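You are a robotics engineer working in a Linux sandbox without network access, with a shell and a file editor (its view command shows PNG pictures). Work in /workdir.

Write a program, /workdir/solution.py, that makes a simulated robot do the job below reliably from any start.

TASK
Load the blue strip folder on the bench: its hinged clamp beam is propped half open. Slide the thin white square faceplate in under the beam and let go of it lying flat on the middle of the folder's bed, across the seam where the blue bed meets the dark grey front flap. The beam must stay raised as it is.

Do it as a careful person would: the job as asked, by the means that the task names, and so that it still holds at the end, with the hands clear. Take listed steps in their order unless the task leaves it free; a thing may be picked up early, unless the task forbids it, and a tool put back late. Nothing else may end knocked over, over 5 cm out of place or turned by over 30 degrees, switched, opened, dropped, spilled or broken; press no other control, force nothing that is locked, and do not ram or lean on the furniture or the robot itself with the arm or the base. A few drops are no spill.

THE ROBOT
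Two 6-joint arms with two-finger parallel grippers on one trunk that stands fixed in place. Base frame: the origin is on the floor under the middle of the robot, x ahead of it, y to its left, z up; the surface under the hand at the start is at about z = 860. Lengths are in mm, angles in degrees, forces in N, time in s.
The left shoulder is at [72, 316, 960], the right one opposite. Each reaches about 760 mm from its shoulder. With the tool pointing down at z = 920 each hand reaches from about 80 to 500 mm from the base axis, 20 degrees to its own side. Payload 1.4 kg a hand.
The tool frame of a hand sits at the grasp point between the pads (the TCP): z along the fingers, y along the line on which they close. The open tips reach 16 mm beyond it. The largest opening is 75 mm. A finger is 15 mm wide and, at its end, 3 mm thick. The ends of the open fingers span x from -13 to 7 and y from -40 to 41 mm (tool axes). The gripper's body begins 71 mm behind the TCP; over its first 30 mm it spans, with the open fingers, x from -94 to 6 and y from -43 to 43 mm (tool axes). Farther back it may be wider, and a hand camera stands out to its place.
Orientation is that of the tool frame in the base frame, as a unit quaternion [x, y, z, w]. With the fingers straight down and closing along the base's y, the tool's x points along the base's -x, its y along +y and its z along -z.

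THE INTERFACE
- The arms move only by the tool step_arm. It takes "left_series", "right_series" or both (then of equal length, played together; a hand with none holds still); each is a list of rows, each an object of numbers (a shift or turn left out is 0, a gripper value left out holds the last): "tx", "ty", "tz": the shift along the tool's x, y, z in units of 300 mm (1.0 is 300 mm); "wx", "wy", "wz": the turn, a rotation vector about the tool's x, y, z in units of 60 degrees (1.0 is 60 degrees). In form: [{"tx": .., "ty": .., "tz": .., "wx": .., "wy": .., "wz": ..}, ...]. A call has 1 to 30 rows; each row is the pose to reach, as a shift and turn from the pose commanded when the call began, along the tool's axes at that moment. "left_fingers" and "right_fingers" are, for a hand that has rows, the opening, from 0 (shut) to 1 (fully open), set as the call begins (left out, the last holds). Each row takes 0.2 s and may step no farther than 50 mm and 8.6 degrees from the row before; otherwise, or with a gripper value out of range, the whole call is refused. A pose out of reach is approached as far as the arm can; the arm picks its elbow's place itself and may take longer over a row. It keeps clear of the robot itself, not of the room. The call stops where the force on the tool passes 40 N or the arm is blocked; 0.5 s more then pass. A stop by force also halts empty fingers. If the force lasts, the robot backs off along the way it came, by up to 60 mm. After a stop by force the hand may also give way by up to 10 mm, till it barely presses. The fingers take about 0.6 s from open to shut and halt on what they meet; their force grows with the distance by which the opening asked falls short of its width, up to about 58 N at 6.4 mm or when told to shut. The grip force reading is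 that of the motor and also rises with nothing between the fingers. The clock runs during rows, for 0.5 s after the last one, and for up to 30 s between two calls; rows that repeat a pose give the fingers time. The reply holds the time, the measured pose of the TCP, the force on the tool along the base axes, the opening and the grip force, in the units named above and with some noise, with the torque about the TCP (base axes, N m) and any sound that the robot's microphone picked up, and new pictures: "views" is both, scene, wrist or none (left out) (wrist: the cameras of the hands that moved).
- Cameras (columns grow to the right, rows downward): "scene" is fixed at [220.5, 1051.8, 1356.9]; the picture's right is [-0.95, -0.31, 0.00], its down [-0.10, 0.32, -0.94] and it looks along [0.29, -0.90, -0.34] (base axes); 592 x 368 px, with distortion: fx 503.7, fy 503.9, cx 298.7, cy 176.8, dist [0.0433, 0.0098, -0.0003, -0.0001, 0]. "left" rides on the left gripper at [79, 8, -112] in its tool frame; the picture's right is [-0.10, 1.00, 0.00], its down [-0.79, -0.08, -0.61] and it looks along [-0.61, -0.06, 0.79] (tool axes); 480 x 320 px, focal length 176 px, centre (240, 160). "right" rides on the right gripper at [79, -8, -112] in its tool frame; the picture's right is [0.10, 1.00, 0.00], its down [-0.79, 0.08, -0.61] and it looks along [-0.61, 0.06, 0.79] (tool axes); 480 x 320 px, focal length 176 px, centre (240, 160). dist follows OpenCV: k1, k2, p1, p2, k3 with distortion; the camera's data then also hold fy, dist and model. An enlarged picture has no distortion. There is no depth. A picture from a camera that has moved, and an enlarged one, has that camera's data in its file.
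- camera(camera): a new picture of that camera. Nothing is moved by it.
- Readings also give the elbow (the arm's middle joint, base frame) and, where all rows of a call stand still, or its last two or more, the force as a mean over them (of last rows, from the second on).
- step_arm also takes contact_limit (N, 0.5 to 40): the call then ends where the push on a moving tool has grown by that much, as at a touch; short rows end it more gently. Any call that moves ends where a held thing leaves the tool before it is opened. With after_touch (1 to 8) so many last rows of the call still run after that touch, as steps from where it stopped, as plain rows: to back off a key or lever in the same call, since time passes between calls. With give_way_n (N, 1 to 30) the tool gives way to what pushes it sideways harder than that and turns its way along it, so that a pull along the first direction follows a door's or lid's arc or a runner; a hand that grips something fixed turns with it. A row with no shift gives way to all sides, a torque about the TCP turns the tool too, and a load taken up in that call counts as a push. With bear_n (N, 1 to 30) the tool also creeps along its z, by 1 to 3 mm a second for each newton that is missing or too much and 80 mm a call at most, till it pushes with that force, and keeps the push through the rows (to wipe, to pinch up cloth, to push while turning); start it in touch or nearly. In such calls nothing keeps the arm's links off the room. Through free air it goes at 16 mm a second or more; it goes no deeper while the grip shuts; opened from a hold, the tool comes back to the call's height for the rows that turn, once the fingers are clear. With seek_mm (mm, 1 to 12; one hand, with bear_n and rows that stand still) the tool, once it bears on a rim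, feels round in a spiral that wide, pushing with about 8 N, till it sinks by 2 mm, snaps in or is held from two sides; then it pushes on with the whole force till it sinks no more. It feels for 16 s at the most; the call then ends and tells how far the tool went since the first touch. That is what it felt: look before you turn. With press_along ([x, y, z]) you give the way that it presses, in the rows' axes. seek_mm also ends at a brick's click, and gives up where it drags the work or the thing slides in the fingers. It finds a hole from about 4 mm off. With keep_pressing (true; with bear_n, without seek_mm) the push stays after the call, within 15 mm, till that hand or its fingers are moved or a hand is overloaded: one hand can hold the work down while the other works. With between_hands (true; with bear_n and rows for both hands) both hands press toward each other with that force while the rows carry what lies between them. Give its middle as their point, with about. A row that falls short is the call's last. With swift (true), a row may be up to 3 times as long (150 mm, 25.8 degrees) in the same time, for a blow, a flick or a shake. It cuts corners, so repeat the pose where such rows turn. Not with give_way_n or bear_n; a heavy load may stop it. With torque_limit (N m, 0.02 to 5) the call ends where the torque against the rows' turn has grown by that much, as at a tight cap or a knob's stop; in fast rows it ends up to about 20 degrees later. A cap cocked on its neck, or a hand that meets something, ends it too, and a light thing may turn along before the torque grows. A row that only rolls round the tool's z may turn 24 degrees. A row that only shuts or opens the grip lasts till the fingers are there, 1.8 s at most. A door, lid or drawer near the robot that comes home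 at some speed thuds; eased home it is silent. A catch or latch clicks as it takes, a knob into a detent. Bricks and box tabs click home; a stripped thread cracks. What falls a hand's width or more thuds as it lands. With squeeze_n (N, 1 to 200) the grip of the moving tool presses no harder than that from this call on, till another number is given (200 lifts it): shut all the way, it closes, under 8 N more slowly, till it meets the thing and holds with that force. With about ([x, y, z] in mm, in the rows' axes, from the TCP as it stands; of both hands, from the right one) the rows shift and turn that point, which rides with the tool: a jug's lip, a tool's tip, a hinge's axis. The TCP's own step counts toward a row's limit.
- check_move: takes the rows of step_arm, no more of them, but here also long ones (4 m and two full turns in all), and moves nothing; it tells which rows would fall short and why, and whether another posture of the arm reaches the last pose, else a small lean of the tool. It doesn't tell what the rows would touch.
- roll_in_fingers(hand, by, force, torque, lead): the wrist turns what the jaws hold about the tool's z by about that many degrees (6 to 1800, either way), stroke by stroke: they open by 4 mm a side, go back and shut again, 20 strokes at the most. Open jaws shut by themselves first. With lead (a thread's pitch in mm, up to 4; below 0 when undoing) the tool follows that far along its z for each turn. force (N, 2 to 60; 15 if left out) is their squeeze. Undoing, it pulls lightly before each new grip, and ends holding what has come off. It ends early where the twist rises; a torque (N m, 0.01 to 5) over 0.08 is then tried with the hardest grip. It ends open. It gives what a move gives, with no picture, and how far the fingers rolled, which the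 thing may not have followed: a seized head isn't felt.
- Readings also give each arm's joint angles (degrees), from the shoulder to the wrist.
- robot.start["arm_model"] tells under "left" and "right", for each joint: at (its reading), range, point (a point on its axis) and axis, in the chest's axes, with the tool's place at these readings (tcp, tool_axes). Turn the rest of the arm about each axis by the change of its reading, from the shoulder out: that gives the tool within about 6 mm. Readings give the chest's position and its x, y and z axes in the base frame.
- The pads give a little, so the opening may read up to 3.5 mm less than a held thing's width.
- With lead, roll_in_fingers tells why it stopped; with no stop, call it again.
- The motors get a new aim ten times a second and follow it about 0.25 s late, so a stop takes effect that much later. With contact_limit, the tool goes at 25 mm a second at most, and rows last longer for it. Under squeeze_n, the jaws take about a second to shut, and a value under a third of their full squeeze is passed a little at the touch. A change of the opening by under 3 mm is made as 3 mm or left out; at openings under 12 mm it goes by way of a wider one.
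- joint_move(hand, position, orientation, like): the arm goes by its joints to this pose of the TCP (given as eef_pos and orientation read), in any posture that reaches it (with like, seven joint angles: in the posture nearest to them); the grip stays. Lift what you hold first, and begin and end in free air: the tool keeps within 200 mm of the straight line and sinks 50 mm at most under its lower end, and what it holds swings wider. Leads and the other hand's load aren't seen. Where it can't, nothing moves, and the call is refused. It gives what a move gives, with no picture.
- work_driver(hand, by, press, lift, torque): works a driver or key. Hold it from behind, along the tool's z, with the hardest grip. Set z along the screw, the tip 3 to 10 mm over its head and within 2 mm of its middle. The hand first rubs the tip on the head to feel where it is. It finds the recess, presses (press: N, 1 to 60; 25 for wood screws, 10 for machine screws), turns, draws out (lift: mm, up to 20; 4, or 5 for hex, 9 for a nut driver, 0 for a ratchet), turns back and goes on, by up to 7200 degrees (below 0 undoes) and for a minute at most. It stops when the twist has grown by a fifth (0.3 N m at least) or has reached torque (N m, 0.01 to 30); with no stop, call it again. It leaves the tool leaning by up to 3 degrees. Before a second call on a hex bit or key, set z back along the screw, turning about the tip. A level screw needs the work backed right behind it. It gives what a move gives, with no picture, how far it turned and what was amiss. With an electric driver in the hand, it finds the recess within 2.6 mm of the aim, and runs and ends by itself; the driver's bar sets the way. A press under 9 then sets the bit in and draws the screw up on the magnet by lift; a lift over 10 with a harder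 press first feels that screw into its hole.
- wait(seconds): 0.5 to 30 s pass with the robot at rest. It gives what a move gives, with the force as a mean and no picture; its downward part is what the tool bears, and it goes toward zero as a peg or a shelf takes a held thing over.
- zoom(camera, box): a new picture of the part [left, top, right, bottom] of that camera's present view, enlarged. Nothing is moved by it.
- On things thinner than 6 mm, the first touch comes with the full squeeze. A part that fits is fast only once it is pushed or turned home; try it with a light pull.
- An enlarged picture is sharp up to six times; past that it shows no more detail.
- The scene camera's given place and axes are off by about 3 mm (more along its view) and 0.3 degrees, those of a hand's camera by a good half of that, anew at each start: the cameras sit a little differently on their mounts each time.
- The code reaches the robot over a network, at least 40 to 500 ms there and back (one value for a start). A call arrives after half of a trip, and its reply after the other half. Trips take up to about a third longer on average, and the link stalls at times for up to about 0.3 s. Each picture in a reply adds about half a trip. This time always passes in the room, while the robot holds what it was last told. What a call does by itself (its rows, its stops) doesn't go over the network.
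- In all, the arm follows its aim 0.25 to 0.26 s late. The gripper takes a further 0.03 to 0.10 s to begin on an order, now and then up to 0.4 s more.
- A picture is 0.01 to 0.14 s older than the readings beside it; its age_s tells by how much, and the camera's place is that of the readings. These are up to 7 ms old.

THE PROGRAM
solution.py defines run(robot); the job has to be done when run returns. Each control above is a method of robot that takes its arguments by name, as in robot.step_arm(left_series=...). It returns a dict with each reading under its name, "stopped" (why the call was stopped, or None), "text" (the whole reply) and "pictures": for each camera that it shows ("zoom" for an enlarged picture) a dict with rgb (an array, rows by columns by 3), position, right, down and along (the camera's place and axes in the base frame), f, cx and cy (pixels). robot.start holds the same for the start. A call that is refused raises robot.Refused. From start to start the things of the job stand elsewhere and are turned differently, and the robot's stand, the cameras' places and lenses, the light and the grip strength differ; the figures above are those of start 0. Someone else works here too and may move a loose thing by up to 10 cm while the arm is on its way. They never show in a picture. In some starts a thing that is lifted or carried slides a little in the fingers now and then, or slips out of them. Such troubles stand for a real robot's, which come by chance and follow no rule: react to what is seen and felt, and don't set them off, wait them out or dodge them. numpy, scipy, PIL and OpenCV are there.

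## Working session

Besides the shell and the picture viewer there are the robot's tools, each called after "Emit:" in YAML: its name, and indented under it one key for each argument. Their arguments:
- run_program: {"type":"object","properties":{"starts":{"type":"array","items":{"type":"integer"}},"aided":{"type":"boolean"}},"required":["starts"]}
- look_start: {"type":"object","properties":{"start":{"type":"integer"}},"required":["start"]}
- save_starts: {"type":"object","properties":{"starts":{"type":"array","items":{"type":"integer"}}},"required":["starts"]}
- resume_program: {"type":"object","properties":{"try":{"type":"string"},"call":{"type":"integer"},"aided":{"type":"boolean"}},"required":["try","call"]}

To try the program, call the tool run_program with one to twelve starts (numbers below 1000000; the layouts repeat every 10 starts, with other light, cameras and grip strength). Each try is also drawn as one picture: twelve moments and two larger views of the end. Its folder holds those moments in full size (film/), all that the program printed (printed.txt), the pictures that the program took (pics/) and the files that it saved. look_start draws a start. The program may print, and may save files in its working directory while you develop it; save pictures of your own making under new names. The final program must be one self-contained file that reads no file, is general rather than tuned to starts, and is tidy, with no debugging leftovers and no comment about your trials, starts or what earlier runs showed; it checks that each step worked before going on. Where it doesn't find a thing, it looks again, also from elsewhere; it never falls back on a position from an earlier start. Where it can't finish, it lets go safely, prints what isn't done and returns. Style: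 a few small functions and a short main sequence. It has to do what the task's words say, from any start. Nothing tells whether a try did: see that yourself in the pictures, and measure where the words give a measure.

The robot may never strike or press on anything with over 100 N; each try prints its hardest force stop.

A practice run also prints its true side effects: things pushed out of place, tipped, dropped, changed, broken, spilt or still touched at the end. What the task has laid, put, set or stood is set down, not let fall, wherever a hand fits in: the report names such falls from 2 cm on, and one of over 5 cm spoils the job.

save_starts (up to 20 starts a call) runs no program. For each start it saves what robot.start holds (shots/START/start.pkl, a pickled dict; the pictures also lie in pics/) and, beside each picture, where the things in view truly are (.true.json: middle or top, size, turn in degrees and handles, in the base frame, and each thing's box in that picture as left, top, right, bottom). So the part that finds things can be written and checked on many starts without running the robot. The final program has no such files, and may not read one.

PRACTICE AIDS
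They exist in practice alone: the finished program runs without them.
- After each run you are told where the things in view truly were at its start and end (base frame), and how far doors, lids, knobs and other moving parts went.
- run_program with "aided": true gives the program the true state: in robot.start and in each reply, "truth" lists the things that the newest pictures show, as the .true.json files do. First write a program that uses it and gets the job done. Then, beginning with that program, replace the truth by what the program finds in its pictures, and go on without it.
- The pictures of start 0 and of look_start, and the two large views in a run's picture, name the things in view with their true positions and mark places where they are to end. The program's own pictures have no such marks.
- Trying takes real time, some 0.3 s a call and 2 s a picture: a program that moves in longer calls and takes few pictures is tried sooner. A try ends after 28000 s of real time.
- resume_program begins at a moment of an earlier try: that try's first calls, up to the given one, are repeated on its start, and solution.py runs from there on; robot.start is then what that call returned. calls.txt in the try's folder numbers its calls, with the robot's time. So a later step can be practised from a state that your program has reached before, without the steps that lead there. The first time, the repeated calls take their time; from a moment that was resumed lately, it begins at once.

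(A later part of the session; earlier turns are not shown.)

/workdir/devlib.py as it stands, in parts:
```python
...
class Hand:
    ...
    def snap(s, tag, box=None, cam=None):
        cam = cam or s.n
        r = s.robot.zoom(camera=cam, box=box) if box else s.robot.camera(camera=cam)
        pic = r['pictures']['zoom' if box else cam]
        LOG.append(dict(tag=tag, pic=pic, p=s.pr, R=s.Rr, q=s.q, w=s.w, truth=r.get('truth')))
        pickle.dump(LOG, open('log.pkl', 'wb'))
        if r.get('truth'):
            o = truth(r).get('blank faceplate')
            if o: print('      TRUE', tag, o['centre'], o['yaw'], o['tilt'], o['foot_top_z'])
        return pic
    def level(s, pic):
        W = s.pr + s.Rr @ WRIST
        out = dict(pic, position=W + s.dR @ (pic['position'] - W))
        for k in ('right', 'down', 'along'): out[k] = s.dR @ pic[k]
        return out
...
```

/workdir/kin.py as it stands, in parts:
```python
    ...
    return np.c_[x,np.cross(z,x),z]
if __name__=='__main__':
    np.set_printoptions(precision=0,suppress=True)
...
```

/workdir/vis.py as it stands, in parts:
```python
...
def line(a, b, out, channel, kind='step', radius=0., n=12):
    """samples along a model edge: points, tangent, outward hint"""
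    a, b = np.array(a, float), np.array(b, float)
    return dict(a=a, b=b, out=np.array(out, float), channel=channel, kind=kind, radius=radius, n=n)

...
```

View /workdir/pics/a.png

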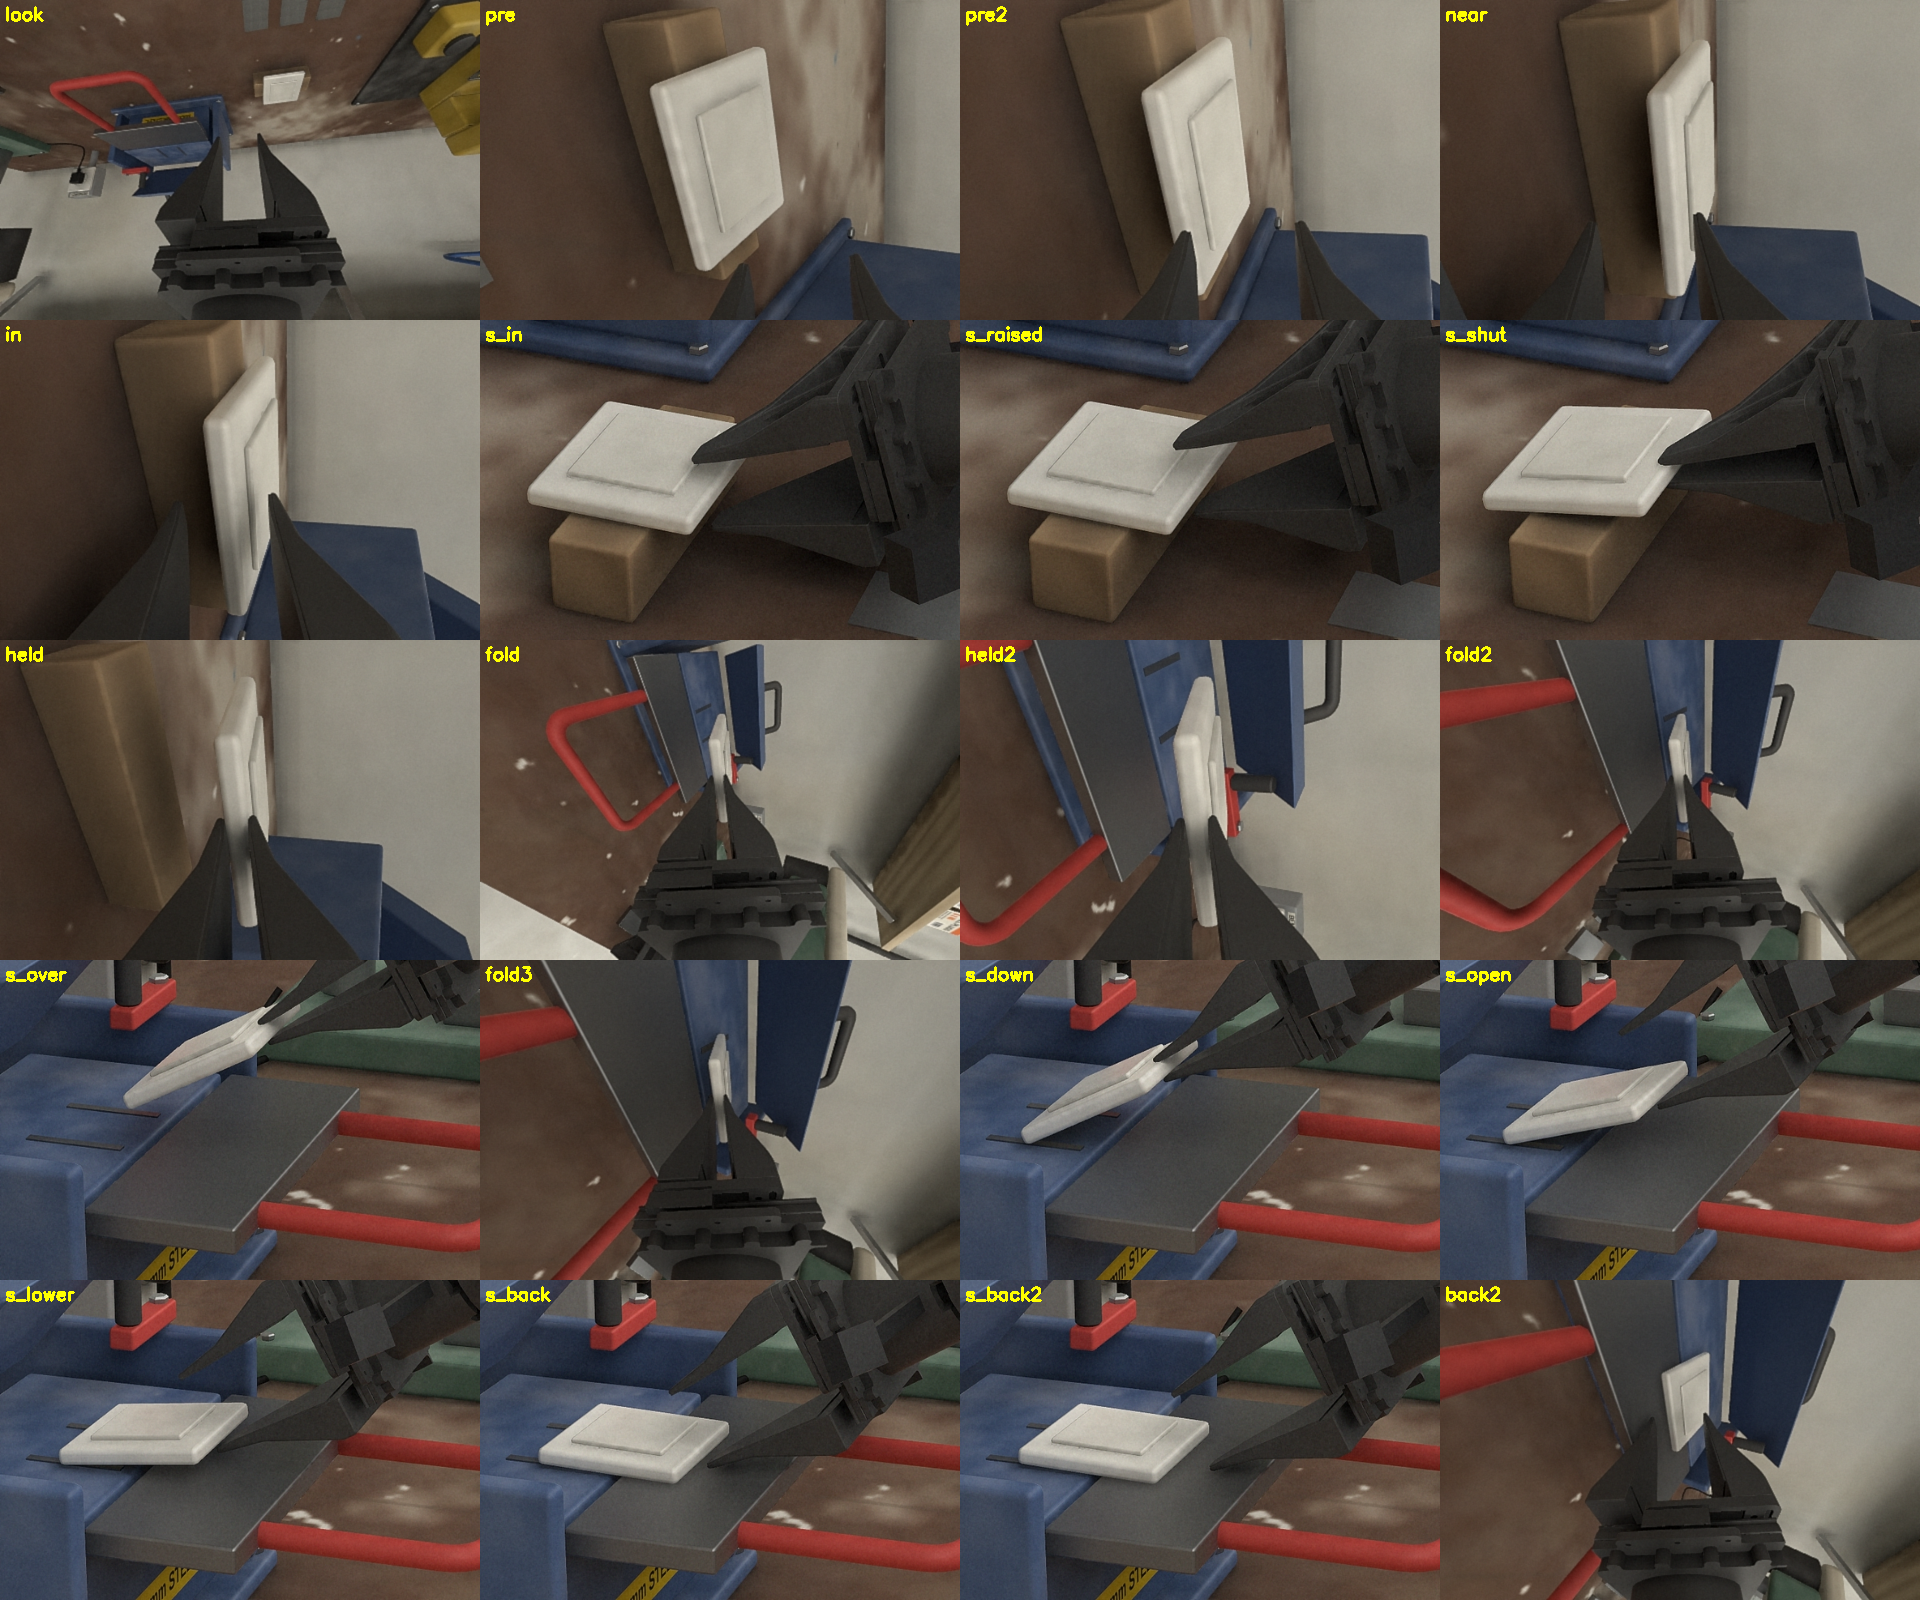

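```bash
cd /workdir; cat > main.py <<'EOF'
"""Lay the white faceplate on the strip folder's bed, across the seam, under the raised beam.

The plate is wider than the jaws, so it is pinched by its faces where it overhangs its packer.
The arm's readings are some degrees off, so every approach is steered by fitting the outlines of
the plate and the folder in the hand camera. Poses are 4x4 matrices, in mm and degrees.
"""
import cv2
import numpy as np
from scipy import ndimage
from scipy.spatial.transform import Rotation

# The plate's frame: middle of its underside, x away from the side that is gripped.
PLATE = np.array([82.0, 82.0, 7.0])
PACKER = np.array([40.0, 120.0, 35.0])
# The folder's frame: middle of the seam, x from the flap toward the beam's hinge, z up.
FLAP_FRONT, FLAP_BACK, FLAP_SIDE, BED_BACK, BED_HEIGHT = -85.0, -5.0, 109.5, 126.0, 120.0
HANDLE_FRONT, HANDLE_SIDE, HANDLE_Z, HANDLE_RADIUS = -200.0, 70.0, -7.5, 6.6
GUIDE_SIDE, GUIDE_TOP = 27.0, 1.5
# The tool's frame.
WRIST = np.array([-44.0, 0.0, -220.0])
TIP, TIP_THICKNESS, FULL_OPENING, PAD_TOE_IN = 16.0, 3.0, 75.0, 3.0

PICK_PITCH, PICK_OPENING = 15.0, 34.0
LAY_PITCH, LAY_OPENING = 30.0, 40.0
TOLERANCE = 7.0


class Failed(Exception):
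    """A step did not work."""


# ---------------------------------------------------------------- geometry

def pose(at=(0, 0, 0), turn=(0, 0, 0)):
    matrix = np.eye(4)
    matrix[:3, :3] = Rotation.from_rotvec(turn, degrees=True).as_matrix()
    matrix[:3, 3] = at
    return matrix


def apply(matrix, points):
    return np.asarray(points, float) @ matrix[:3, :3].T + matrix[:3, 3]


def inv(matrix):
    return np.linalg.inv(matrix)


def turn_of(matrix):
    return Rotation.from_matrix(matrix[:3, :3]).as_rotvec(degrees=True)


def yaw_of(matrix):
    return np.degrees(np.arctan2(matrix[1, 0], matrix[0, 0]))


def tilt_of(matrix):
    return np.degrees(np.arccos(np.clip(matrix[2, 2], -1, 1)))


def length(vector):
    return float(np.linalg.norm(vector))


def unit(vectors):
    return vectors / np.linalg.norm(vectors, axis=-1, keepdims=True)


def corners(half):
    return np.array([[x, y, z] for x in (-1, 1) for y in (-1, 1) for z in (-1, 1)]) * half


# ---------------------------------------------------------------- pictures

class View:
    """A picture with its camera's pose (x right, y down, z ahead) and colour contrast maps."""

    def __init__(self, picture, camera):
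        self.camera, self.eye = camera, camera[:3, 3]
        self.f, self.centre = picture["f"], np.array([picture["cx"], picture["cy"]])
        smooth = cv2.GaussianBlur(picture["rgb"].astype(np.float32), (0, 0), 0.6)
        r, g, b = np.moveaxis(np.log(smooth + 12), 2, 0)
        self.maps = {"white": np.minimum(r, b), "light": (r + g + b) / 3, "red": r - g,
                     "grey": g - r, "blue": b - r, "tan": 2 * (g - b)}
        self.hidden = np.zeros(r.shape, np.uint8)

    def project(self, points):
        local = apply(inv(self.camera), points)
        return self.centre + self.f * local[..., :2] / np.maximum(local[..., 2:], 1)

    def on_level(self, pixels, z):
        """Where the rays of these pixels meet the horizontal plane at height z."""
        rays = np.c_[(pixels - self.centre) / self.f, np.ones(len(pixels))] @ self.camera[:3, :3].T
        return self.eye + rays * (z - self.eye[2]) / np.minimum(rays[:, 2:], -1e-3)

    def hide(self, points):
        """Leave what lies behind this convex body out of all fits."""
        cv2.fillConvexPoly(self.hidden, cv2.convexHull(self.project(points).astype(np.int32)), 1)

    def shows(self, pixels):
        spots = pixels.T[::-1] - 0.5
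        return ndimage.map_coordinates(self.hidden, spots, order=0, cval=1) == 0


def edge(a, b, outward, colour, count, radius=0.0, ridge=0):
    """A model edge: the colour falls off outward, or it is a bright (1) or dark (-1) line."""
    a, b = np.asarray(a, float), np.asarray(b, float)
    points = a + np.outer((np.arange(count) + 0.5) / count, b - a)
    return points, unit(b - a), np.asarray(outward, float), colour, radius, ridge


def box_outline(size, radius, colour, eye):
    """The edges that bound a rounded box, standing on its origin, as seen from the eye."""
    middle, half = np.array([0, 0, size[2] / 2]), size / 2 - radius
    edges = []
    for axis in range(3):
        along, u, v = np.roll(np.eye(3), -axis, 0)
        for a, b in ((u, v), (u, -v), (-u, v), (-u, -v)):
            centre = middle + (a + b) * half
            if ((eye - centre) @ a > radius) != ((eye - centre) @ b > radius):
                count = max(4, int(size[axis] / 4))
                edges.append(edge(centre - along * half, centre + along * half, a + b, colour, count, radius))
    return edges


def plate_edges(eye):
    return box_outline(PLATE, 2.5, "white", eye)


def packer_edges(eye):
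    return box_outline(PACKER, 2.0, "tan", eye)


def handle_bars(bend=0.0):
    front, side, z = HANDLE_FRONT, HANDLE_SIDE, HANDLE_Z
    arms = [[[FLAP_FRONT - 5, y, z], [front + bend, y, z]] for y in (-side, side)]
    return np.array(arms + [[[front, bend - side, z], [front, side - bend, z]]])


def folder_edges(eye):
    edges = [edge([FLAP_FRONT, -105, 0], [FLAP_FRONT, 105, 0], [-1, 0, 0], "light", 24, ridge=1),
             edge([FLAP_BACK, -100, 0], [FLAP_BACK, 100, 0], [-1, 0, 0], "blue", 24),
             edge([BED_BACK, -70, 0], [BED_BACK, 90, 0], [1, 0, 0], "blue", 12)]
    for side in (-1, 1):
        y = side * GUIDE_SIDE
        edges.append(edge([14, y, GUIDE_TOP / 2], [62, y, GUIDE_TOP / 2], [0, 1, 0], "light", 10, ridge=-1))
        y = side * FLAP_SIDE
        if side * eye[1] < FLAP_SIDE:
            edges.append(edge([FLAP_FRONT + 4, y, 0], [-45, y, 0], [0, side, 0], "grey", 6))
        for a, b in handle_bars(bend=22):
            edges.append(edge(a, b, side * np.cross(a - eye, b - a), "red", 12, HANDLE_RADIUS))
    return edges


def match_edge(view, place, model_edge, reach):
    """Search across a model edge: its points, the pixels found, their normals and contrasts."""
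    points, tangent, outward, colour, radius, ridge = model_edge
    across = unit(np.cross(points - apply(inv(place), view.eye), tangent))
    across *= np.sign(across @ outward)[:, None]
    points = points + radius * across
    pixels, ahead, aside = (view.project(apply(place, points + d)) for d in (0, tangent, across))
    along = unit(ahead - pixels + 1e-9)
    normal = along[:, ::-1] * [1, -1]
    normal *= np.sign(np.sum(normal * (aside - pixels), 1))[:, None]
    steps = np.arange(-reach - 3, reach + 3.01, 0.5)
    grid = (pixels[:, None, None] + steps[:, None, None] * normal[:, None, None]
            + np.arange(-1.5, 2)[:, None] * along[:, None, None] - 0.5)
    profile = ndimage.map_coordinates(view.maps[colour], [grid[..., 1], grid[..., 0]], order=1, mode="nearest")
    if ridge:
        width = 1.5 if ridge > 0 else max(1.5, view.f / 90)
        contrast = -3 * ridge * width ** 2 * ndimage.gaussian_filter1d(profile.mean(2), width, order=2)
    else:
        contrast = -8 * ndimage.gaussian_filter1d(profile.mean(2), 1.5, order=1)
    left, mid, right = contrast[:, :-2], contrast[:, 1:-1], contrast[:, 2:]
    score = (np.minimum(mid, 0.3) + 0.1 * mid) * np.exp(-0.5 * (steps[1:-1] / reach) ** 2)
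    score[(mid < left) | (mid < right)] = -1
    best = np.arange(len(points)), score.argmax(1)
    fraction = (left - right)[best] / np.minimum((left + right - 2 * mid)[best], -1e-9)
    found = pixels + (steps[1:-1][best[1]] + 0.25 * np.clip(fraction, -2, 2))[:, None] * normal
    shown = view.shows(pixels)
    return points[shown], found[shown], normal[shown], (score[best] * view.shows(found))[shown]


def fit(view, edges_of, guess, spread, reach=10.0):
    """Fit a model to the picture: its pose, and the share of its outline that was found there.

    spread: how far the guess may be off, in mm along and in degrees about its own axes.
    """
    place, stiffness = guess, np.diag(1 / np.square(spread))
    for reach in np.geomspace(max(reach * view.f / 176, 3), 3, 5):
        found = [match_edge(view, place, e, reach) for e in edges_of(apply(inv(place), view.eye))]
        points, pixels, normals, contrast = (np.concatenate(column) for column in zip(*found))
        for _ in range(6):
            miss = np.sum((view.project(apply(place, points)) - pixels) * normals, 1)
            to_camera = inv(view.camera) @ place
            local = apply(to_camera, points)
            slope = np.c_[normals, -np.sum(normals * local[:, :2], 1) / local[:, 2]]
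            slope = view.f / local[:, 2:] * slope @ to_camera[:3, :3]
            jacobian = np.c_[slope, np.radians(np.cross(points, slope))]
            weighted = jacobian.T * (contrast > 0.04) / (1 + (5 * miss / reach) ** 2) * (3 / reach) ** 2
            drift = inv(guess) @ place
            pull = weighted @ miss + stiffness @ np.r_[drift[:3, 3], turn_of(drift)]
            step = -np.linalg.solve(weighted @ jacobian + stiffness, pull)
            place = place @ pose(step[:3], step[3:])
    return place, np.sum((contrast > 0.04) & (np.abs(miss) < 1.2)) / max(len(miss), 40)


def best_fit(view, edges_of, guesses, spread, needed, reach=10.0):
    """The best fit from several guesses, or None if too little of its outline is there."""
    fits = [fit(view, edges_of, guess, spread, reach) for guess in guesses]
    place, share = max(fits, key=lambda result: result[1], default=(None, 0))
    note(edges_of.__name__, view, edges_of, place, share, guesses)
    return place if share >= needed else None


def folder_guesses(view, bench):
    """Poses that lay the folder's handle loop over the largest red patch."""
    red = (view.maps["red"] > 0.75 + np.percentile(view.maps["red"], 25)) & (view.hidden == 0)
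    labels, count = ndimage.label(red)
    if not count:
        return []
    patch = np.argwhere(labels == np.bincount(labels[red]).argmax())[:, ::-1] + 0.5
    seen = view.on_level(patch[::len(patch) // 200 + 1], bench + BED_HEIGHT + HANDLE_Z)[:, :2]
    loop = np.concatenate([np.linspace(a, b, 60) for a, b in handle_bars()])
    ranked = []
    for yaw in range(-80, 81, 20):
        place = pose([0, 0, bench + BED_HEIGHT], [0, 0, yaw])
        place[:2, 3] = seen.mean(0) - apply(place, loop).mean(0)[:2]
        for _ in range(25):
            model = apply(place, loop)[:, :2]
            gaps = np.linalg.norm(seen[:, None] - model, axis=2)
            nearest = model[gaps.argmin(1)]
            a, b = (nearest - nearest.mean(0)) @ [1, 1j], (seen - seen.mean(0)) @ [1, 1j]
            turn = pose([*seen.mean(0), 0], [0, 0, np.angle(np.vdot(a, b), deg=True)])
            place = turn @ pose([*-nearest.mean(0), 0]) @ place
        ranked.append((gaps.min(1).mean() + 0.3 * gaps.min(0).mean(), place))
    place = min(ranked, key=lambda entry: entry[0])[1]
    pivot = pose(loop.mean(0))
    return [place @ pivot @ pose(turn=[x, y, 0]) @ inv(pivot) for x in (-4, 0, 4) for y in (-4, 0, 4)]


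def plate_guesses(view, bench):
    """Poses of the pale patches that are, seen from above, squares of the plate's size."""
    white, guesses = view.maps["white"], []
    for level in np.arange(white.max() - 0.08, np.median(white), -0.06):
        patches = cv2.morphologyEx((white > level).astype(np.uint8), cv2.MORPH_OPEN, np.ones((3, 3)))
        for contour in cv2.findContours(patches, cv2.RETR_LIST, cv2.CHAIN_APPROX_NONE)[0]:
            if len(contour) < 40:
                continue
            flat = view.on_level(contour[:, 0] + 0.5, bench)[:, :2].astype(np.float32)
            centre, sides, yaw = cv2.minAreaRect(flat)
            if min(sides) < 0.65 * max(sides) + 1 or cv2.contourArea(flat) < 0.8 * np.prod(sides):
                continue
            scale = (PLATE[0] + 4) / np.mean(sides)
            at = view.eye + scale * (np.r_[centre, bench] - view.eye) - [0, 0, PLATE[2] / 2]
            if -50 < at[2] - bench < BED_HEIGHT + 50 and all(length(at - g[:3, 3]) > 6 for g in guesses):
                guesses.append(pose(at, [0, 0, (yaw + 45) % 90 - 45]))
    return guesses


# ---------------------------------------------------------------- the arm

class Hand:
    """One arm, steered in a frame that is kept level by what its camera sees."""

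    def __init__(self, robot, name):
        self.robot, self.name = robot, name
        self.side = 1 if name == "left" else -1
        self.sag = np.eye(4)
        self.take(robot.start)
        self.home = self.reading
        self.lens = robot.start["pictures"][name]
        axes = np.eye(4)
        axes[:3] = np.transpose([self.lens[key] for key in ("right", "down", "along", "position")])
        self.mount = inv(self.reading) @ axes

    def take(self, reply):
        turn = Rotation.from_quat(reply[f"{self.name}_orientation"]).as_rotvec(degrees=True)
        self.reading = pose(reply[f"{self.name}_eef_pos"], turn)
        self.opening = reply[f"{self.name}_grip_width"]

    @staticmethod
    def about_wrist(tool, turn):
        wrist = apply(tool, WRIST)
        return pose(wrist) @ turn @ pose(-wrist)

    @property
    def tool(self):
        return self.about_wrist(self.reading, self.sag) @ self.reading

    def level_by(self, place):
        """Put the tilt of a thing that stands level down to the wrist; gives the thing's pose."""
        turn = pose(turn=Rotation.align_vectors([[0, 0, 1]], [place[:3, 2]])[0].as_rotvec(degrees=True))
        self.sag = turn @ self.sag
        return self.about_wrist(self.reading, turn) @ place

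    def aim(self, at, pitch, rolled=True):
        """The tool pointing along x and down by pitch; rolled, one finger is above the other."""
        return pose(at, [0, 90 + pitch, 0]) @ pose(turn=[0, 0, 90 * self.side * rolled])

    def step(self, change, speed=30.0, opening=None, rest=0):
        """One straight move, given in the tool's own axes; speed is in mm a row."""
        shift, turn = change[:3, 3], turn_of(change)
        count = int(np.clip(np.ceil(max(length(shift) / speed, length(turn) / 6)), 1, 30 - rest))
        whole = np.r_[shift / 300, turn / 60]
        rows = [dict(zip(("tx", "ty", "tz", "wx", "wy", "wz"), (whole * min(1, i / count)).tolist()))
                for i in range(1, count + rest + 1)]
        arguments = {f"{self.name}_series": rows}
        if opening is not None:
            arguments[f"{self.name}_fingers"] = opening / FULL_OPENING
        reply = self.robot.step_arm(**arguments)
        self.take(reply)
        if reply["stopped"]:
            raise Failed(f"the arm stopped: {reply['stopped']}")

    def go(self, target, within=12.0, **how):
        """Move to a pose, and make up for the soft joints till the hand is that near."""
        for _ in range(4):
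            self.step(inv(self.reading) @ self.about_wrist(target, inv(self.sag)) @ target, **how)
            miss, how = inv(self.tool) @ target, {}
            note("go", miss[:3, 3], turn_of(miss))
            if length(miss[:3, 3]) < within and length(turn_of(miss)) < max(1.2, within / 3):
                return
        if length(miss[:3, 3]) > within + 8:
            raise Failed("a pose is out of reach")

    def shift(self, by, **how):
        self.go(pose(by) @ self.tool, **how)

    def grip(self, opening):
        self.step(np.eye(4), opening=opening, rest=2)

    def look(self, at=None, radius=100.0):
        """A picture from the hand; enlarged round a point, if one is given."""
        camera = self.tool @ self.mount
        if at is None:
            picture = self.robot.camera(camera=self.name)["pictures"][self.name]
        else:
            size = np.array(self.lens["rgb"].shape[1::-1])
            half = np.minimum(size / 2, size / size[0] * radius * self.lens["f"] / length(at - camera[:3, 3]))
            middle = np.clip(View(self.lens, camera).project(at), half, size - half)
            box = np.r_[middle - half, middle + half].round().astype(int).tolist()
            picture = self.robot.zoom(camera=self.name, box=box)["pictures"]["zoom"]
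        view = View(picture, camera)
        for side in (-1, 1):
            inner = self.opening / 2
            finger = [[8, inner, 17], [8, inner + 4, 17], [-10, inner, 17],
                      [7, inner + 30, -60], [7, inner + 4, -60], [-90, inner + 4, -65]]
            view.hide(apply(self.tool, np.multiply(finger, [1, side, 1])))
        view.hide(apply(self.tool, corners([50, 48, 25]) + [-42, 0, -85]))
        return view


# ---------------------------------------------------------------- looking

FREE = [40, 40, 40, 6, 6, 10]


def see_folder(hand, bench, guess=None, plate=None):
    view = hand.look()
    if plate is not None:
        view.hide(apply(plate, corners(PLATE / 2 + 3) + [0, 0, PLATE[2] / 2]))
    folder = None if guess is None else best_fit(view, folder_edges, [guess], [8, 8, 8, 2, 2, 2], 0.7, reach=6)
    if folder is None:
        folder = best_fit(view, folder_edges, folder_guesses(view, bench), FREE, 0.6)
    return None if folder is None else hand.level_by(folder)


def see_plate(hand, bench, guess=None):
    view = hand.look() if guess is None else hand.look(guess[:3, 3], 130)
    return best_fit(view, plate_edges, plate_guesses(view, bench), FREE, 0.8, reach=5), view


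def survey(hand, bench):
    """Look over the bench from above, from several places if need be, for folder and plate."""
    folder = plate = None
    for x, y, yaw, pitch in ((380, 280, 0, 55), (400, 300, -20, 70), (380, 160, -25, 60), (380, 380, 20, 55)):
        hand.go(pose([x, hand.side * y, bench + 270], [0, 0, hand.side * yaw]) @ hand.aim([0, 0, 0], pitch, False))
        if folder is None:
            folder = see_folder(hand, bench)
        if plate is None:
            plate, _ = see_plate(hand, bench)
        if folder is not None and plate is not None:
            return folder, plate
    raise Failed("the folder or the plate was not found")


def overhang(view, plate):
    """The plate's frame with x across its packer, and how far its near side overhangs."""
    view.hide(apply(plate, corners(PLATE / 2 + 1) + [0, 0, PLATE[2] / 2]))
    guesses = [plate @ pose([0, 0, -PACKER[2]], [0, 0, yaw]) @ pose([x, 0, 0])
               for yaw in (0, 90) for x in (-10, 0, 10)]
    packer = best_fit(view, packer_edges, guesses, [15, 30, 0.5, 0.2, 0.2, 15], 0.4)
    if packer is None:
        raise Failed("the plate does not lie on its packer")
    return (inv(plate) @ packer)[0, 3] + (PLATE[0] - PACKER[0]) / 2


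def see_held(hand, grip):
    """The plate's pose in the tool's frame, or None if the fingers are empty."""
    if hand.opening < PLATE[2] / 2:
        return None
    plate = hand.tool @ grip
    view = hand.look(plate[:3, 3] - 20 * plate[:3, 0], 90)
    guesses = [plate @ pose([x, 0, 0], [0, 0, yaw]) for x in (0, 6) for yaw in (0, -10, 10)]
    plate = best_fit(view, plate_edges, guesses, [5, 5, 1.5, 0.7, 1.5, 8], 0.5, reach=4)
    return grip if plate is None else inv(hand.tool) @ plate


# ---------------------------------------------------------------- the steps

def pick(hand, bench, plate):
    """Pinch the plate's overhang and lift it; gives the plate's pose in the tool's frame."""
    near = -PLATE[0] / 2
    hand.go(plate @ hand.aim([near - 65, 0, 90], 25), opening=PICK_OPENING)
    plate, view = see_plate(hand, bench, plate)
    if plate is None:
        raise Failed("the plate was lost from sight")
    depth = min(overhang(view, plate) - 3, 24)
    plate = hand.level_by(plate)
    for at in ([near - 42, 0, 45], [near - 28, 0, 7]):
        hand.go(plate @ hand.aim(at, PICK_PITCH), within=3)
        plate = best_fit(hand.look(plate[:3, 3]), plate_edges, [plate], [3, 3, 3, 0.3, 0.3, 0.5], 0.6, reach=4)
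        if plate is None:
            raise Failed("the plate has moved")
    hand.go(plate @ hand.aim([near - 14, 0, 7], PICK_PITCH), within=3, speed=8)
    hand.go(plate @ hand.aim([near + depth - TIP + 4, 0, 7], PICK_PITCH), within=1.5, speed=8)
    note("in", depth, inv(plate) @ hand.tool)
    hand.go(plate @ hand.aim([near + depth - TIP + 2, 0, 19], PICK_PITCH), within=3, speed=8)
    hand.grip(0)
    hand.shift([0, 0, 45], speed=15)
    level = inv(hand.aim([0, 0, 0], PAD_TOE_IN))
    grip = see_held(hand, level @ pose([TIP - depth - near, 0, -PLATE[2] / 2]))
    if grip is None:
        raise Failed("the plate is not in the fingers")
    note("grip", inv(level) @ grip)
    return grip


def carry(hand, bench, folder, grip):
    """Bring the plate up and round to the front of the folder, then in over the flap."""
    aside = (inv(folder) @ hand.tool)[1, 3]
    hand.go(folder @ hand.aim([-160, aside, 100], LAY_PITCH))
    hand.go(folder @ hand.aim([-190, 0, 130], LAY_PITCH))
    folder = see_folder(hand, bench, plate=hand.tool @ grip)
    if folder is None:
        raise Failed("the folder was lost from sight")
    hand.go(folder @ hand.aim([-85, 0, 72], LAY_PITCH), within=5)
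    folder = see_folder(hand, bench, folder, hand.tool @ grip)
    grip = see_held(hand, grip)
    if folder is None or grip is None:
        raise Failed("the plate or the folder was lost from sight")
    note("grip", hand.aim([0, 0, 0], PAD_TOE_IN) @ grip)
    note("rel", inv(folder) @ hand.tool @ grip @ pose([0, 0, 4.5]))
    return folder, grip


def lay(hand, folder, grip):
    """Set the far edge on the bed, let the near edge down on the lower finger, and draw it out."""
    half = PLATE[0] / 2
    leaning = pose([half - 4, 0, GUIDE_TOP + 1], [0, LAY_PITCH - PAD_TOE_IN, 0]) @ pose([-half, 0, 0])
    hand.go(folder @ pose([0, 0, 8]) @ leaning @ inv(grip), within=3, speed=15)
    hand.go(folder @ leaning @ inv(grip), within=2, speed=5)
    hand.grip(LAY_OPENING)
    tip = apply(inv(folder) @ hand.tool, [0, -hand.side * (LAY_OPENING / 2 + TIP_THICKNESS), TIP])
    down = pose([0, 0, 1.5 - tip[2]]) @ hand.tool
    hand.go(down, within=3, speed=5)
    hand.go(pose(-35 * folder[:3, 0]) @ down, speed=6)


def check(hand, bench, folder):
    """Step back and measure the plate's pose in the folder's frame."""
    hand.go(folder @ hand.aim([-135, 0, 105], LAY_PITCH + 5))
    folder = see_folder(hand, bench, folder, folder)
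    plate, _ = see_plate(hand, bench, folder)
    note("rel", inv(folder) @ plate @ pose([0, 0, 4.5]))
    return inv(folder) @ plate


def run(robot):
    hand = Hand(robot, "left")
    bench = hand.home[2, 3] - 25
    hand.shift([0, 0, 100], opening=0)
    folder, plate = survey(hand, bench)
    grip = pick(hand, bench, plate)
    folder, grip = carry(hand, bench, folder, grip)
    lay(hand, folder, grip)
    check(hand, bench, folder)
    hand.go(folder @ hand.aim([-220, 0, 160], LAY_PITCH))
EOF
cat > dev.py <<'EOF'


# ================================================================ development wrapper
import pickle as _pickle, traceback as _tb, time as _time
np.set_printoptions(precision=1, suppress=True, linewidth=170)
_LOG, _OUT = [], []
def _say(*a):
    _OUT.append(' '.join(str(x) for x in a))
def _fmt(T):
    return f'{T[:3, 3]} rot {turn_of(T)}'
def note(tag, *a):
    if tag.endswith('_edges'):
        view, edges_of, place, share, guesses = a
        _say(f'  fit {tag} share {share:.2f} of {len(guesses)} guesses', '' if place is None else _fmt(place) + ' drift ' + _fmt(inv(guesses[0]) @ place))
        if _LOG: _LOG[-1].setdefault('fits', []).append(dict(tag=tag, place=place, share=share, guesses=guesses, camera=view.camera, hidden=np.packbits(view.hidden)))
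    elif tag == 'go':
        _OUT[-1] += f' | miss {a[0]} {a[1]}'
    else:
        _say(' ', tag, *[_fmt(x) if getattr(x, 'shape', None) == (4, 4) else x for x in a])
class _Spy:
    def __init__(s, robot):
        s.robot, s.start, s.Refused, s.n, s.last = robot, robot.start, robot.Refused, 0, robot.start
    def __getattr__(s, name):
        def call(**kw):
            r = getattr(s.robot, name)(**kw); s.n += 1
            if 'left_eef_pos' in r:
                s.last = r
                h = 'right' if 'right_series' in kw else 'left'
                _say(f"#{s.n} {name} t {r['clock']} p {r[h+'_eef_pos']} w {r[h+'_grip_width']} f {r[h+'_force']} q {np.array(r[h+'_joint angles']).round()}", r['stopped'] or '')
                extra = [l for l in r['text'].splitlines() if not l.startswith(('left_', 'right_', 'clock', 'chest'))]
                if extra: _say('     TEXT', extra)
            for cam, pic in (r.get('pictures') or {}).items():
                t = r.get('truth') or []
                t = {o['name']: o for o in (t if isinstance(t, list) else t['things'])}
                _LOG.append(dict(tag=f'{s.n}', pic=pic, truth=t, last={k: v for k, v in s.last.items() if k not in ('pictures', 'truth', 'arm_model')}))
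                o, g, k = t.get('blank faceplate'), t.get('folder bed'), t.get('rough packer')
                _say(f'#{s.n} {name}', *([] if not o else ['TRUE', o['centre'], o['yaw'], o['tilt'], 'rel', np.subtract(o['centre'], g['top']) if g else '', 'packer', k and k['centre']]))
            return r
        return call
_run = run
def run(robot):
    t0 = _time.process_time()
    try:
        _run(_Spy(robot))
    except Exception:
        _say(_tb.format_exc()); print(_tb.format_exc()[-300:])
    _pickle.dump(_LOG, open('log.pkl', 'wb'))
    open('trace.txt', 'w').write('\n'.join(_OUT) + '\n')
    print('cpu', round(_time.process_time() - t0, 1))
EOF
cat > off.py <<'EOF'
import pickle,sys,numpy as np,cv2
src=open('/workdir/main.py').read()+open('/workdir/dev.py').read()
exec(src)
def cam_of(p):
    T=np.eye(4); T[:3]=np.transpose([p[k] for k in ('right','down','along','position')]); return T
def overlay(e,k=1.0):
    im=cv2.resize(e['pic']['rgb'][:,:,::-1],None,fx=k,fy=k,interpolation=cv2.INTER_CUBIC)
    for f in e.get('fits',[]):
        if f['place'] is None: continue
        v=View(e['pic'],f['camera']); v.hidden=np.unpackbits(f['hidden']).reshape(v.hidden.shape)
        for ed in globals()[f['tag']](apply(inv(f['place']),v.eye)):
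            pts,found,n,c=match_edge(v,f['place'],ed,3)
            for p,q,cc in zip(v.project(apply(f['place'],pts)),found,c):
                ok=cc>.04 and np.linalg.norm(p-q)<1.2
                cv2.circle(im,tuple(np.round(p*k-.5).astype(int)),1,(0,255,0) if ok else (255,0,255),-1)
    cv2.putText(im,e['tag']+' '+' '.join('%.2f'%f['share'] for f in e.get('fits',[])),(5,20),0,.6,(0,255,255),2)
    return im
def sheet(ims,cols=4,out='/workdir/pics/a.png'):
    ims=[cv2.resize(i,(ims[0].shape[1],ims[0].shape[0])) for i in ims]
    while len(ims)%cols: ims.append(ims[0]*0)
    cv2.imwrite(out,np.vstack([np.hstack(ims[i:i+cols]) for i in range(0,len(ims),cols)]))
def load(run): return pickle.load(open(f'/workdir/runs/{run}/log.pkl','rb'))
if __name__=='__main__':
    L=load(sys.argv[1]); sel=sys.argv[2:]
    if sel: sheet([overlay(e,1.5) for e in L if e['tag'] in sel],2)
    else: sheet([overlay(e) for e in L])
EOF
cat > t2.py <<'EOF'
from off import *
import off,time
for run in ('003_start0','003_start2','004_start0'):
    for e in load(run):
        v=View(e['pic'],cam_of(e['pic']))
        t0=time.time()
        if e['tag'] in('look','fold','fold90','fold-90'):
            best_fit(v,folder_edges,folder_guesses(v,860),FREE,.6); print(run,e['tag'],off._OUT[-1],round(time.time()-t0,2))
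        if e['tag'] in('look','pre','pre90','prez90','pre2'):
            p=best_fit(v,plate_edges,plate_guesses(v,860),FREE,.6,reach=5); print(run,e['tag'],off._OUT[-1],round(time.time()-t0,2))
            if e['tag'] in('pre','prez90'): print(overhang(v,p),off._OUT[-1])
EOF
python3 t2.py
```

```text
003_start0 look   fit folder_edges share 0.99 of 9 guesses [ 632.4   81.9 1006.4] rot [-0.8 -3.2  1.5] drift [-14.7  22.6  17.7] rot [3.3 0.7 2.5] 1.5
003_start0 look   fit plate_edges share 1.00 of 6 guesses [577.9 369.  917.9] rot [-0.7 -5.3  1.5] drift [-6.2 -2.1  4.4] rot [-0.9 -5.2 -1.7] 1.68
003_start0 pre90   fit plate_edges share 1.00 of 3 guesses [561.7 374.1 921.4] rot [-0.8 -4.7  1. ] drift [ 8.9 -2.9 -6.5] rot [-0.8 -4.7  1.3] 0.11
003_start0 prez90   fit plate_edges share 0.93 of 3 guesses [562.2 373.9 921. ] rot [-0.6 -4.4  1.1] drift [ 5.  -1.1 -5.7] rot [-0.6 -4.4  1.6] 0.13
20.597284399279033   fit packer_edges share 0.82 of 6 guesses [564.5 373.7 885.6] rot [-0.6 -4.4  1. ] drift [ 9.6  0.1 -0.5] rot [ 0.   0.  -0.1]
003_start0 fold90   fit folder_edges share 0.87 of 9 guesses [ 613.9   70.7 1001.2] rot [-4.  -2.5  1.3] drift [-5.7  2.7 10.5] rot [-0.   1.5  0.3] 0.82
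003_start0 fold-90   fit folder_edges share 0.96 of 9 guesses [ 618.2   68.6 1009.6] rot [-3.9 -2.8  1.1] drift [-14.3 -10.9  18.6] rot [-0.1  1.5 -2.7] 0.8
003_start2 look   fit folder_edges share 0.99 of 9 guesses [664.1  11.4 999.1] rot [-1.7 -1.4 -2.5] drift [-15.6  18.4  10.2] rot [ 2.3  2.6 -0.5] 0.82
003_start2 look   fit plate_edges share 1.00 of 4 guesses [628.1 300.6 906.9] rot [-1.6 -2.9 -2.3] drift [-10.3  -1.5   6.9] rot [-1.6 -3.  -0.4] 0.97
003_start2 pre90   fit plate_edges share 1.00 of 2 guesses [619.7 318.8 909.9] rot [ 0.1 -2.7 -2.3] drift [ 2.5 -0.5 -2.7] rot [ 0.1 -2.7  0.9] 0.08
003_start2 prez90   fit plate_edges share 0.95 of 3 guesses [618.9 319.2 910.2] rot [ 0.4 -2.5 -2. ] drift [-4.2  1.6 -0.3] rot [ 0.5 -2.4  0.8] 0.12
20.413271856427173   fit packer_edges share 0.85 of 6 guesses [619.9 319.6 874.7] rot [ 0.4 -2.4 -2.1] drift [ 9.4  0.1 -0.5] rot [-0.   0.  -0.1]
003_start2 fold90   fit folder_edges share 0.94 of 9 guesses [668.3  20.5 981.7] rot [-1.7  0.5 -1.6] drift [-1.2  0.4 -9.6] rot [2.3 4.5 0. ] 0.83
003_start2 fold-90   fit folder_edges share 0.97 of 9 guesses [668.4  14.6 992.3] rot [-1.9 -0.7 -2.1] drift [-5.3 -8.5  0.7] rot [ 2.   3.4 -2.7] 0.82
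004_start0 look   fit folder_edges share 0.96 of 9 guesses [ 632.2   81.7 1006. ] rot [-0.5 -3.3  1.3] drift [-14.2  19.6  17.1] rot [3.5 0.7 0.9] 0.87
004_start0 look   fit plate_edges share 1.00 of 5 guesses [578.9 369.4 918.6] rot [-0.2 -5.4  1.6] drift [-6.5 -1.5  4.4] rot [-0.3 -5.4 -1. ] 1.08
004_start0 pre   fit plate_edges share 0.94 of 3 guesses [562.9 374.8 920.9] rot [-0.7 -4.4  1.2] drift [ 5.  -1.  -5.7] rot [-0.7 -4.4  1.1] 0.14
20.14705964957784   fit packer_edges share 0.81 of 6 guesses [564.8 374.4 885.6] rot [-0.7 -4.4  1.1] drift [ 9.1  0.1 -0.4] rot [-0.   0.  -0.1]
004_start0 pre2   fit plate_edges share 0.83 of 2 guesses [533.2 378.6 927.7] rot [-1.5 -1.3 -0.8] drift [ 5.8 -5.6 -3.8] rot [-1.5 -1.3  1.2] 0.09
004_start0 fold   fit folder_edges share 0.93 of 9 guesses [ 614.    69.6 1001. ] rot [-4.1 -2.6  1.2] drift [-4.2  4.6 10.3] rot [-0.1  1.5  0.1] 0.94
```

```bash
cd /workdir; cat main.py dev.py > solution.py
```

```text
(no output)
```

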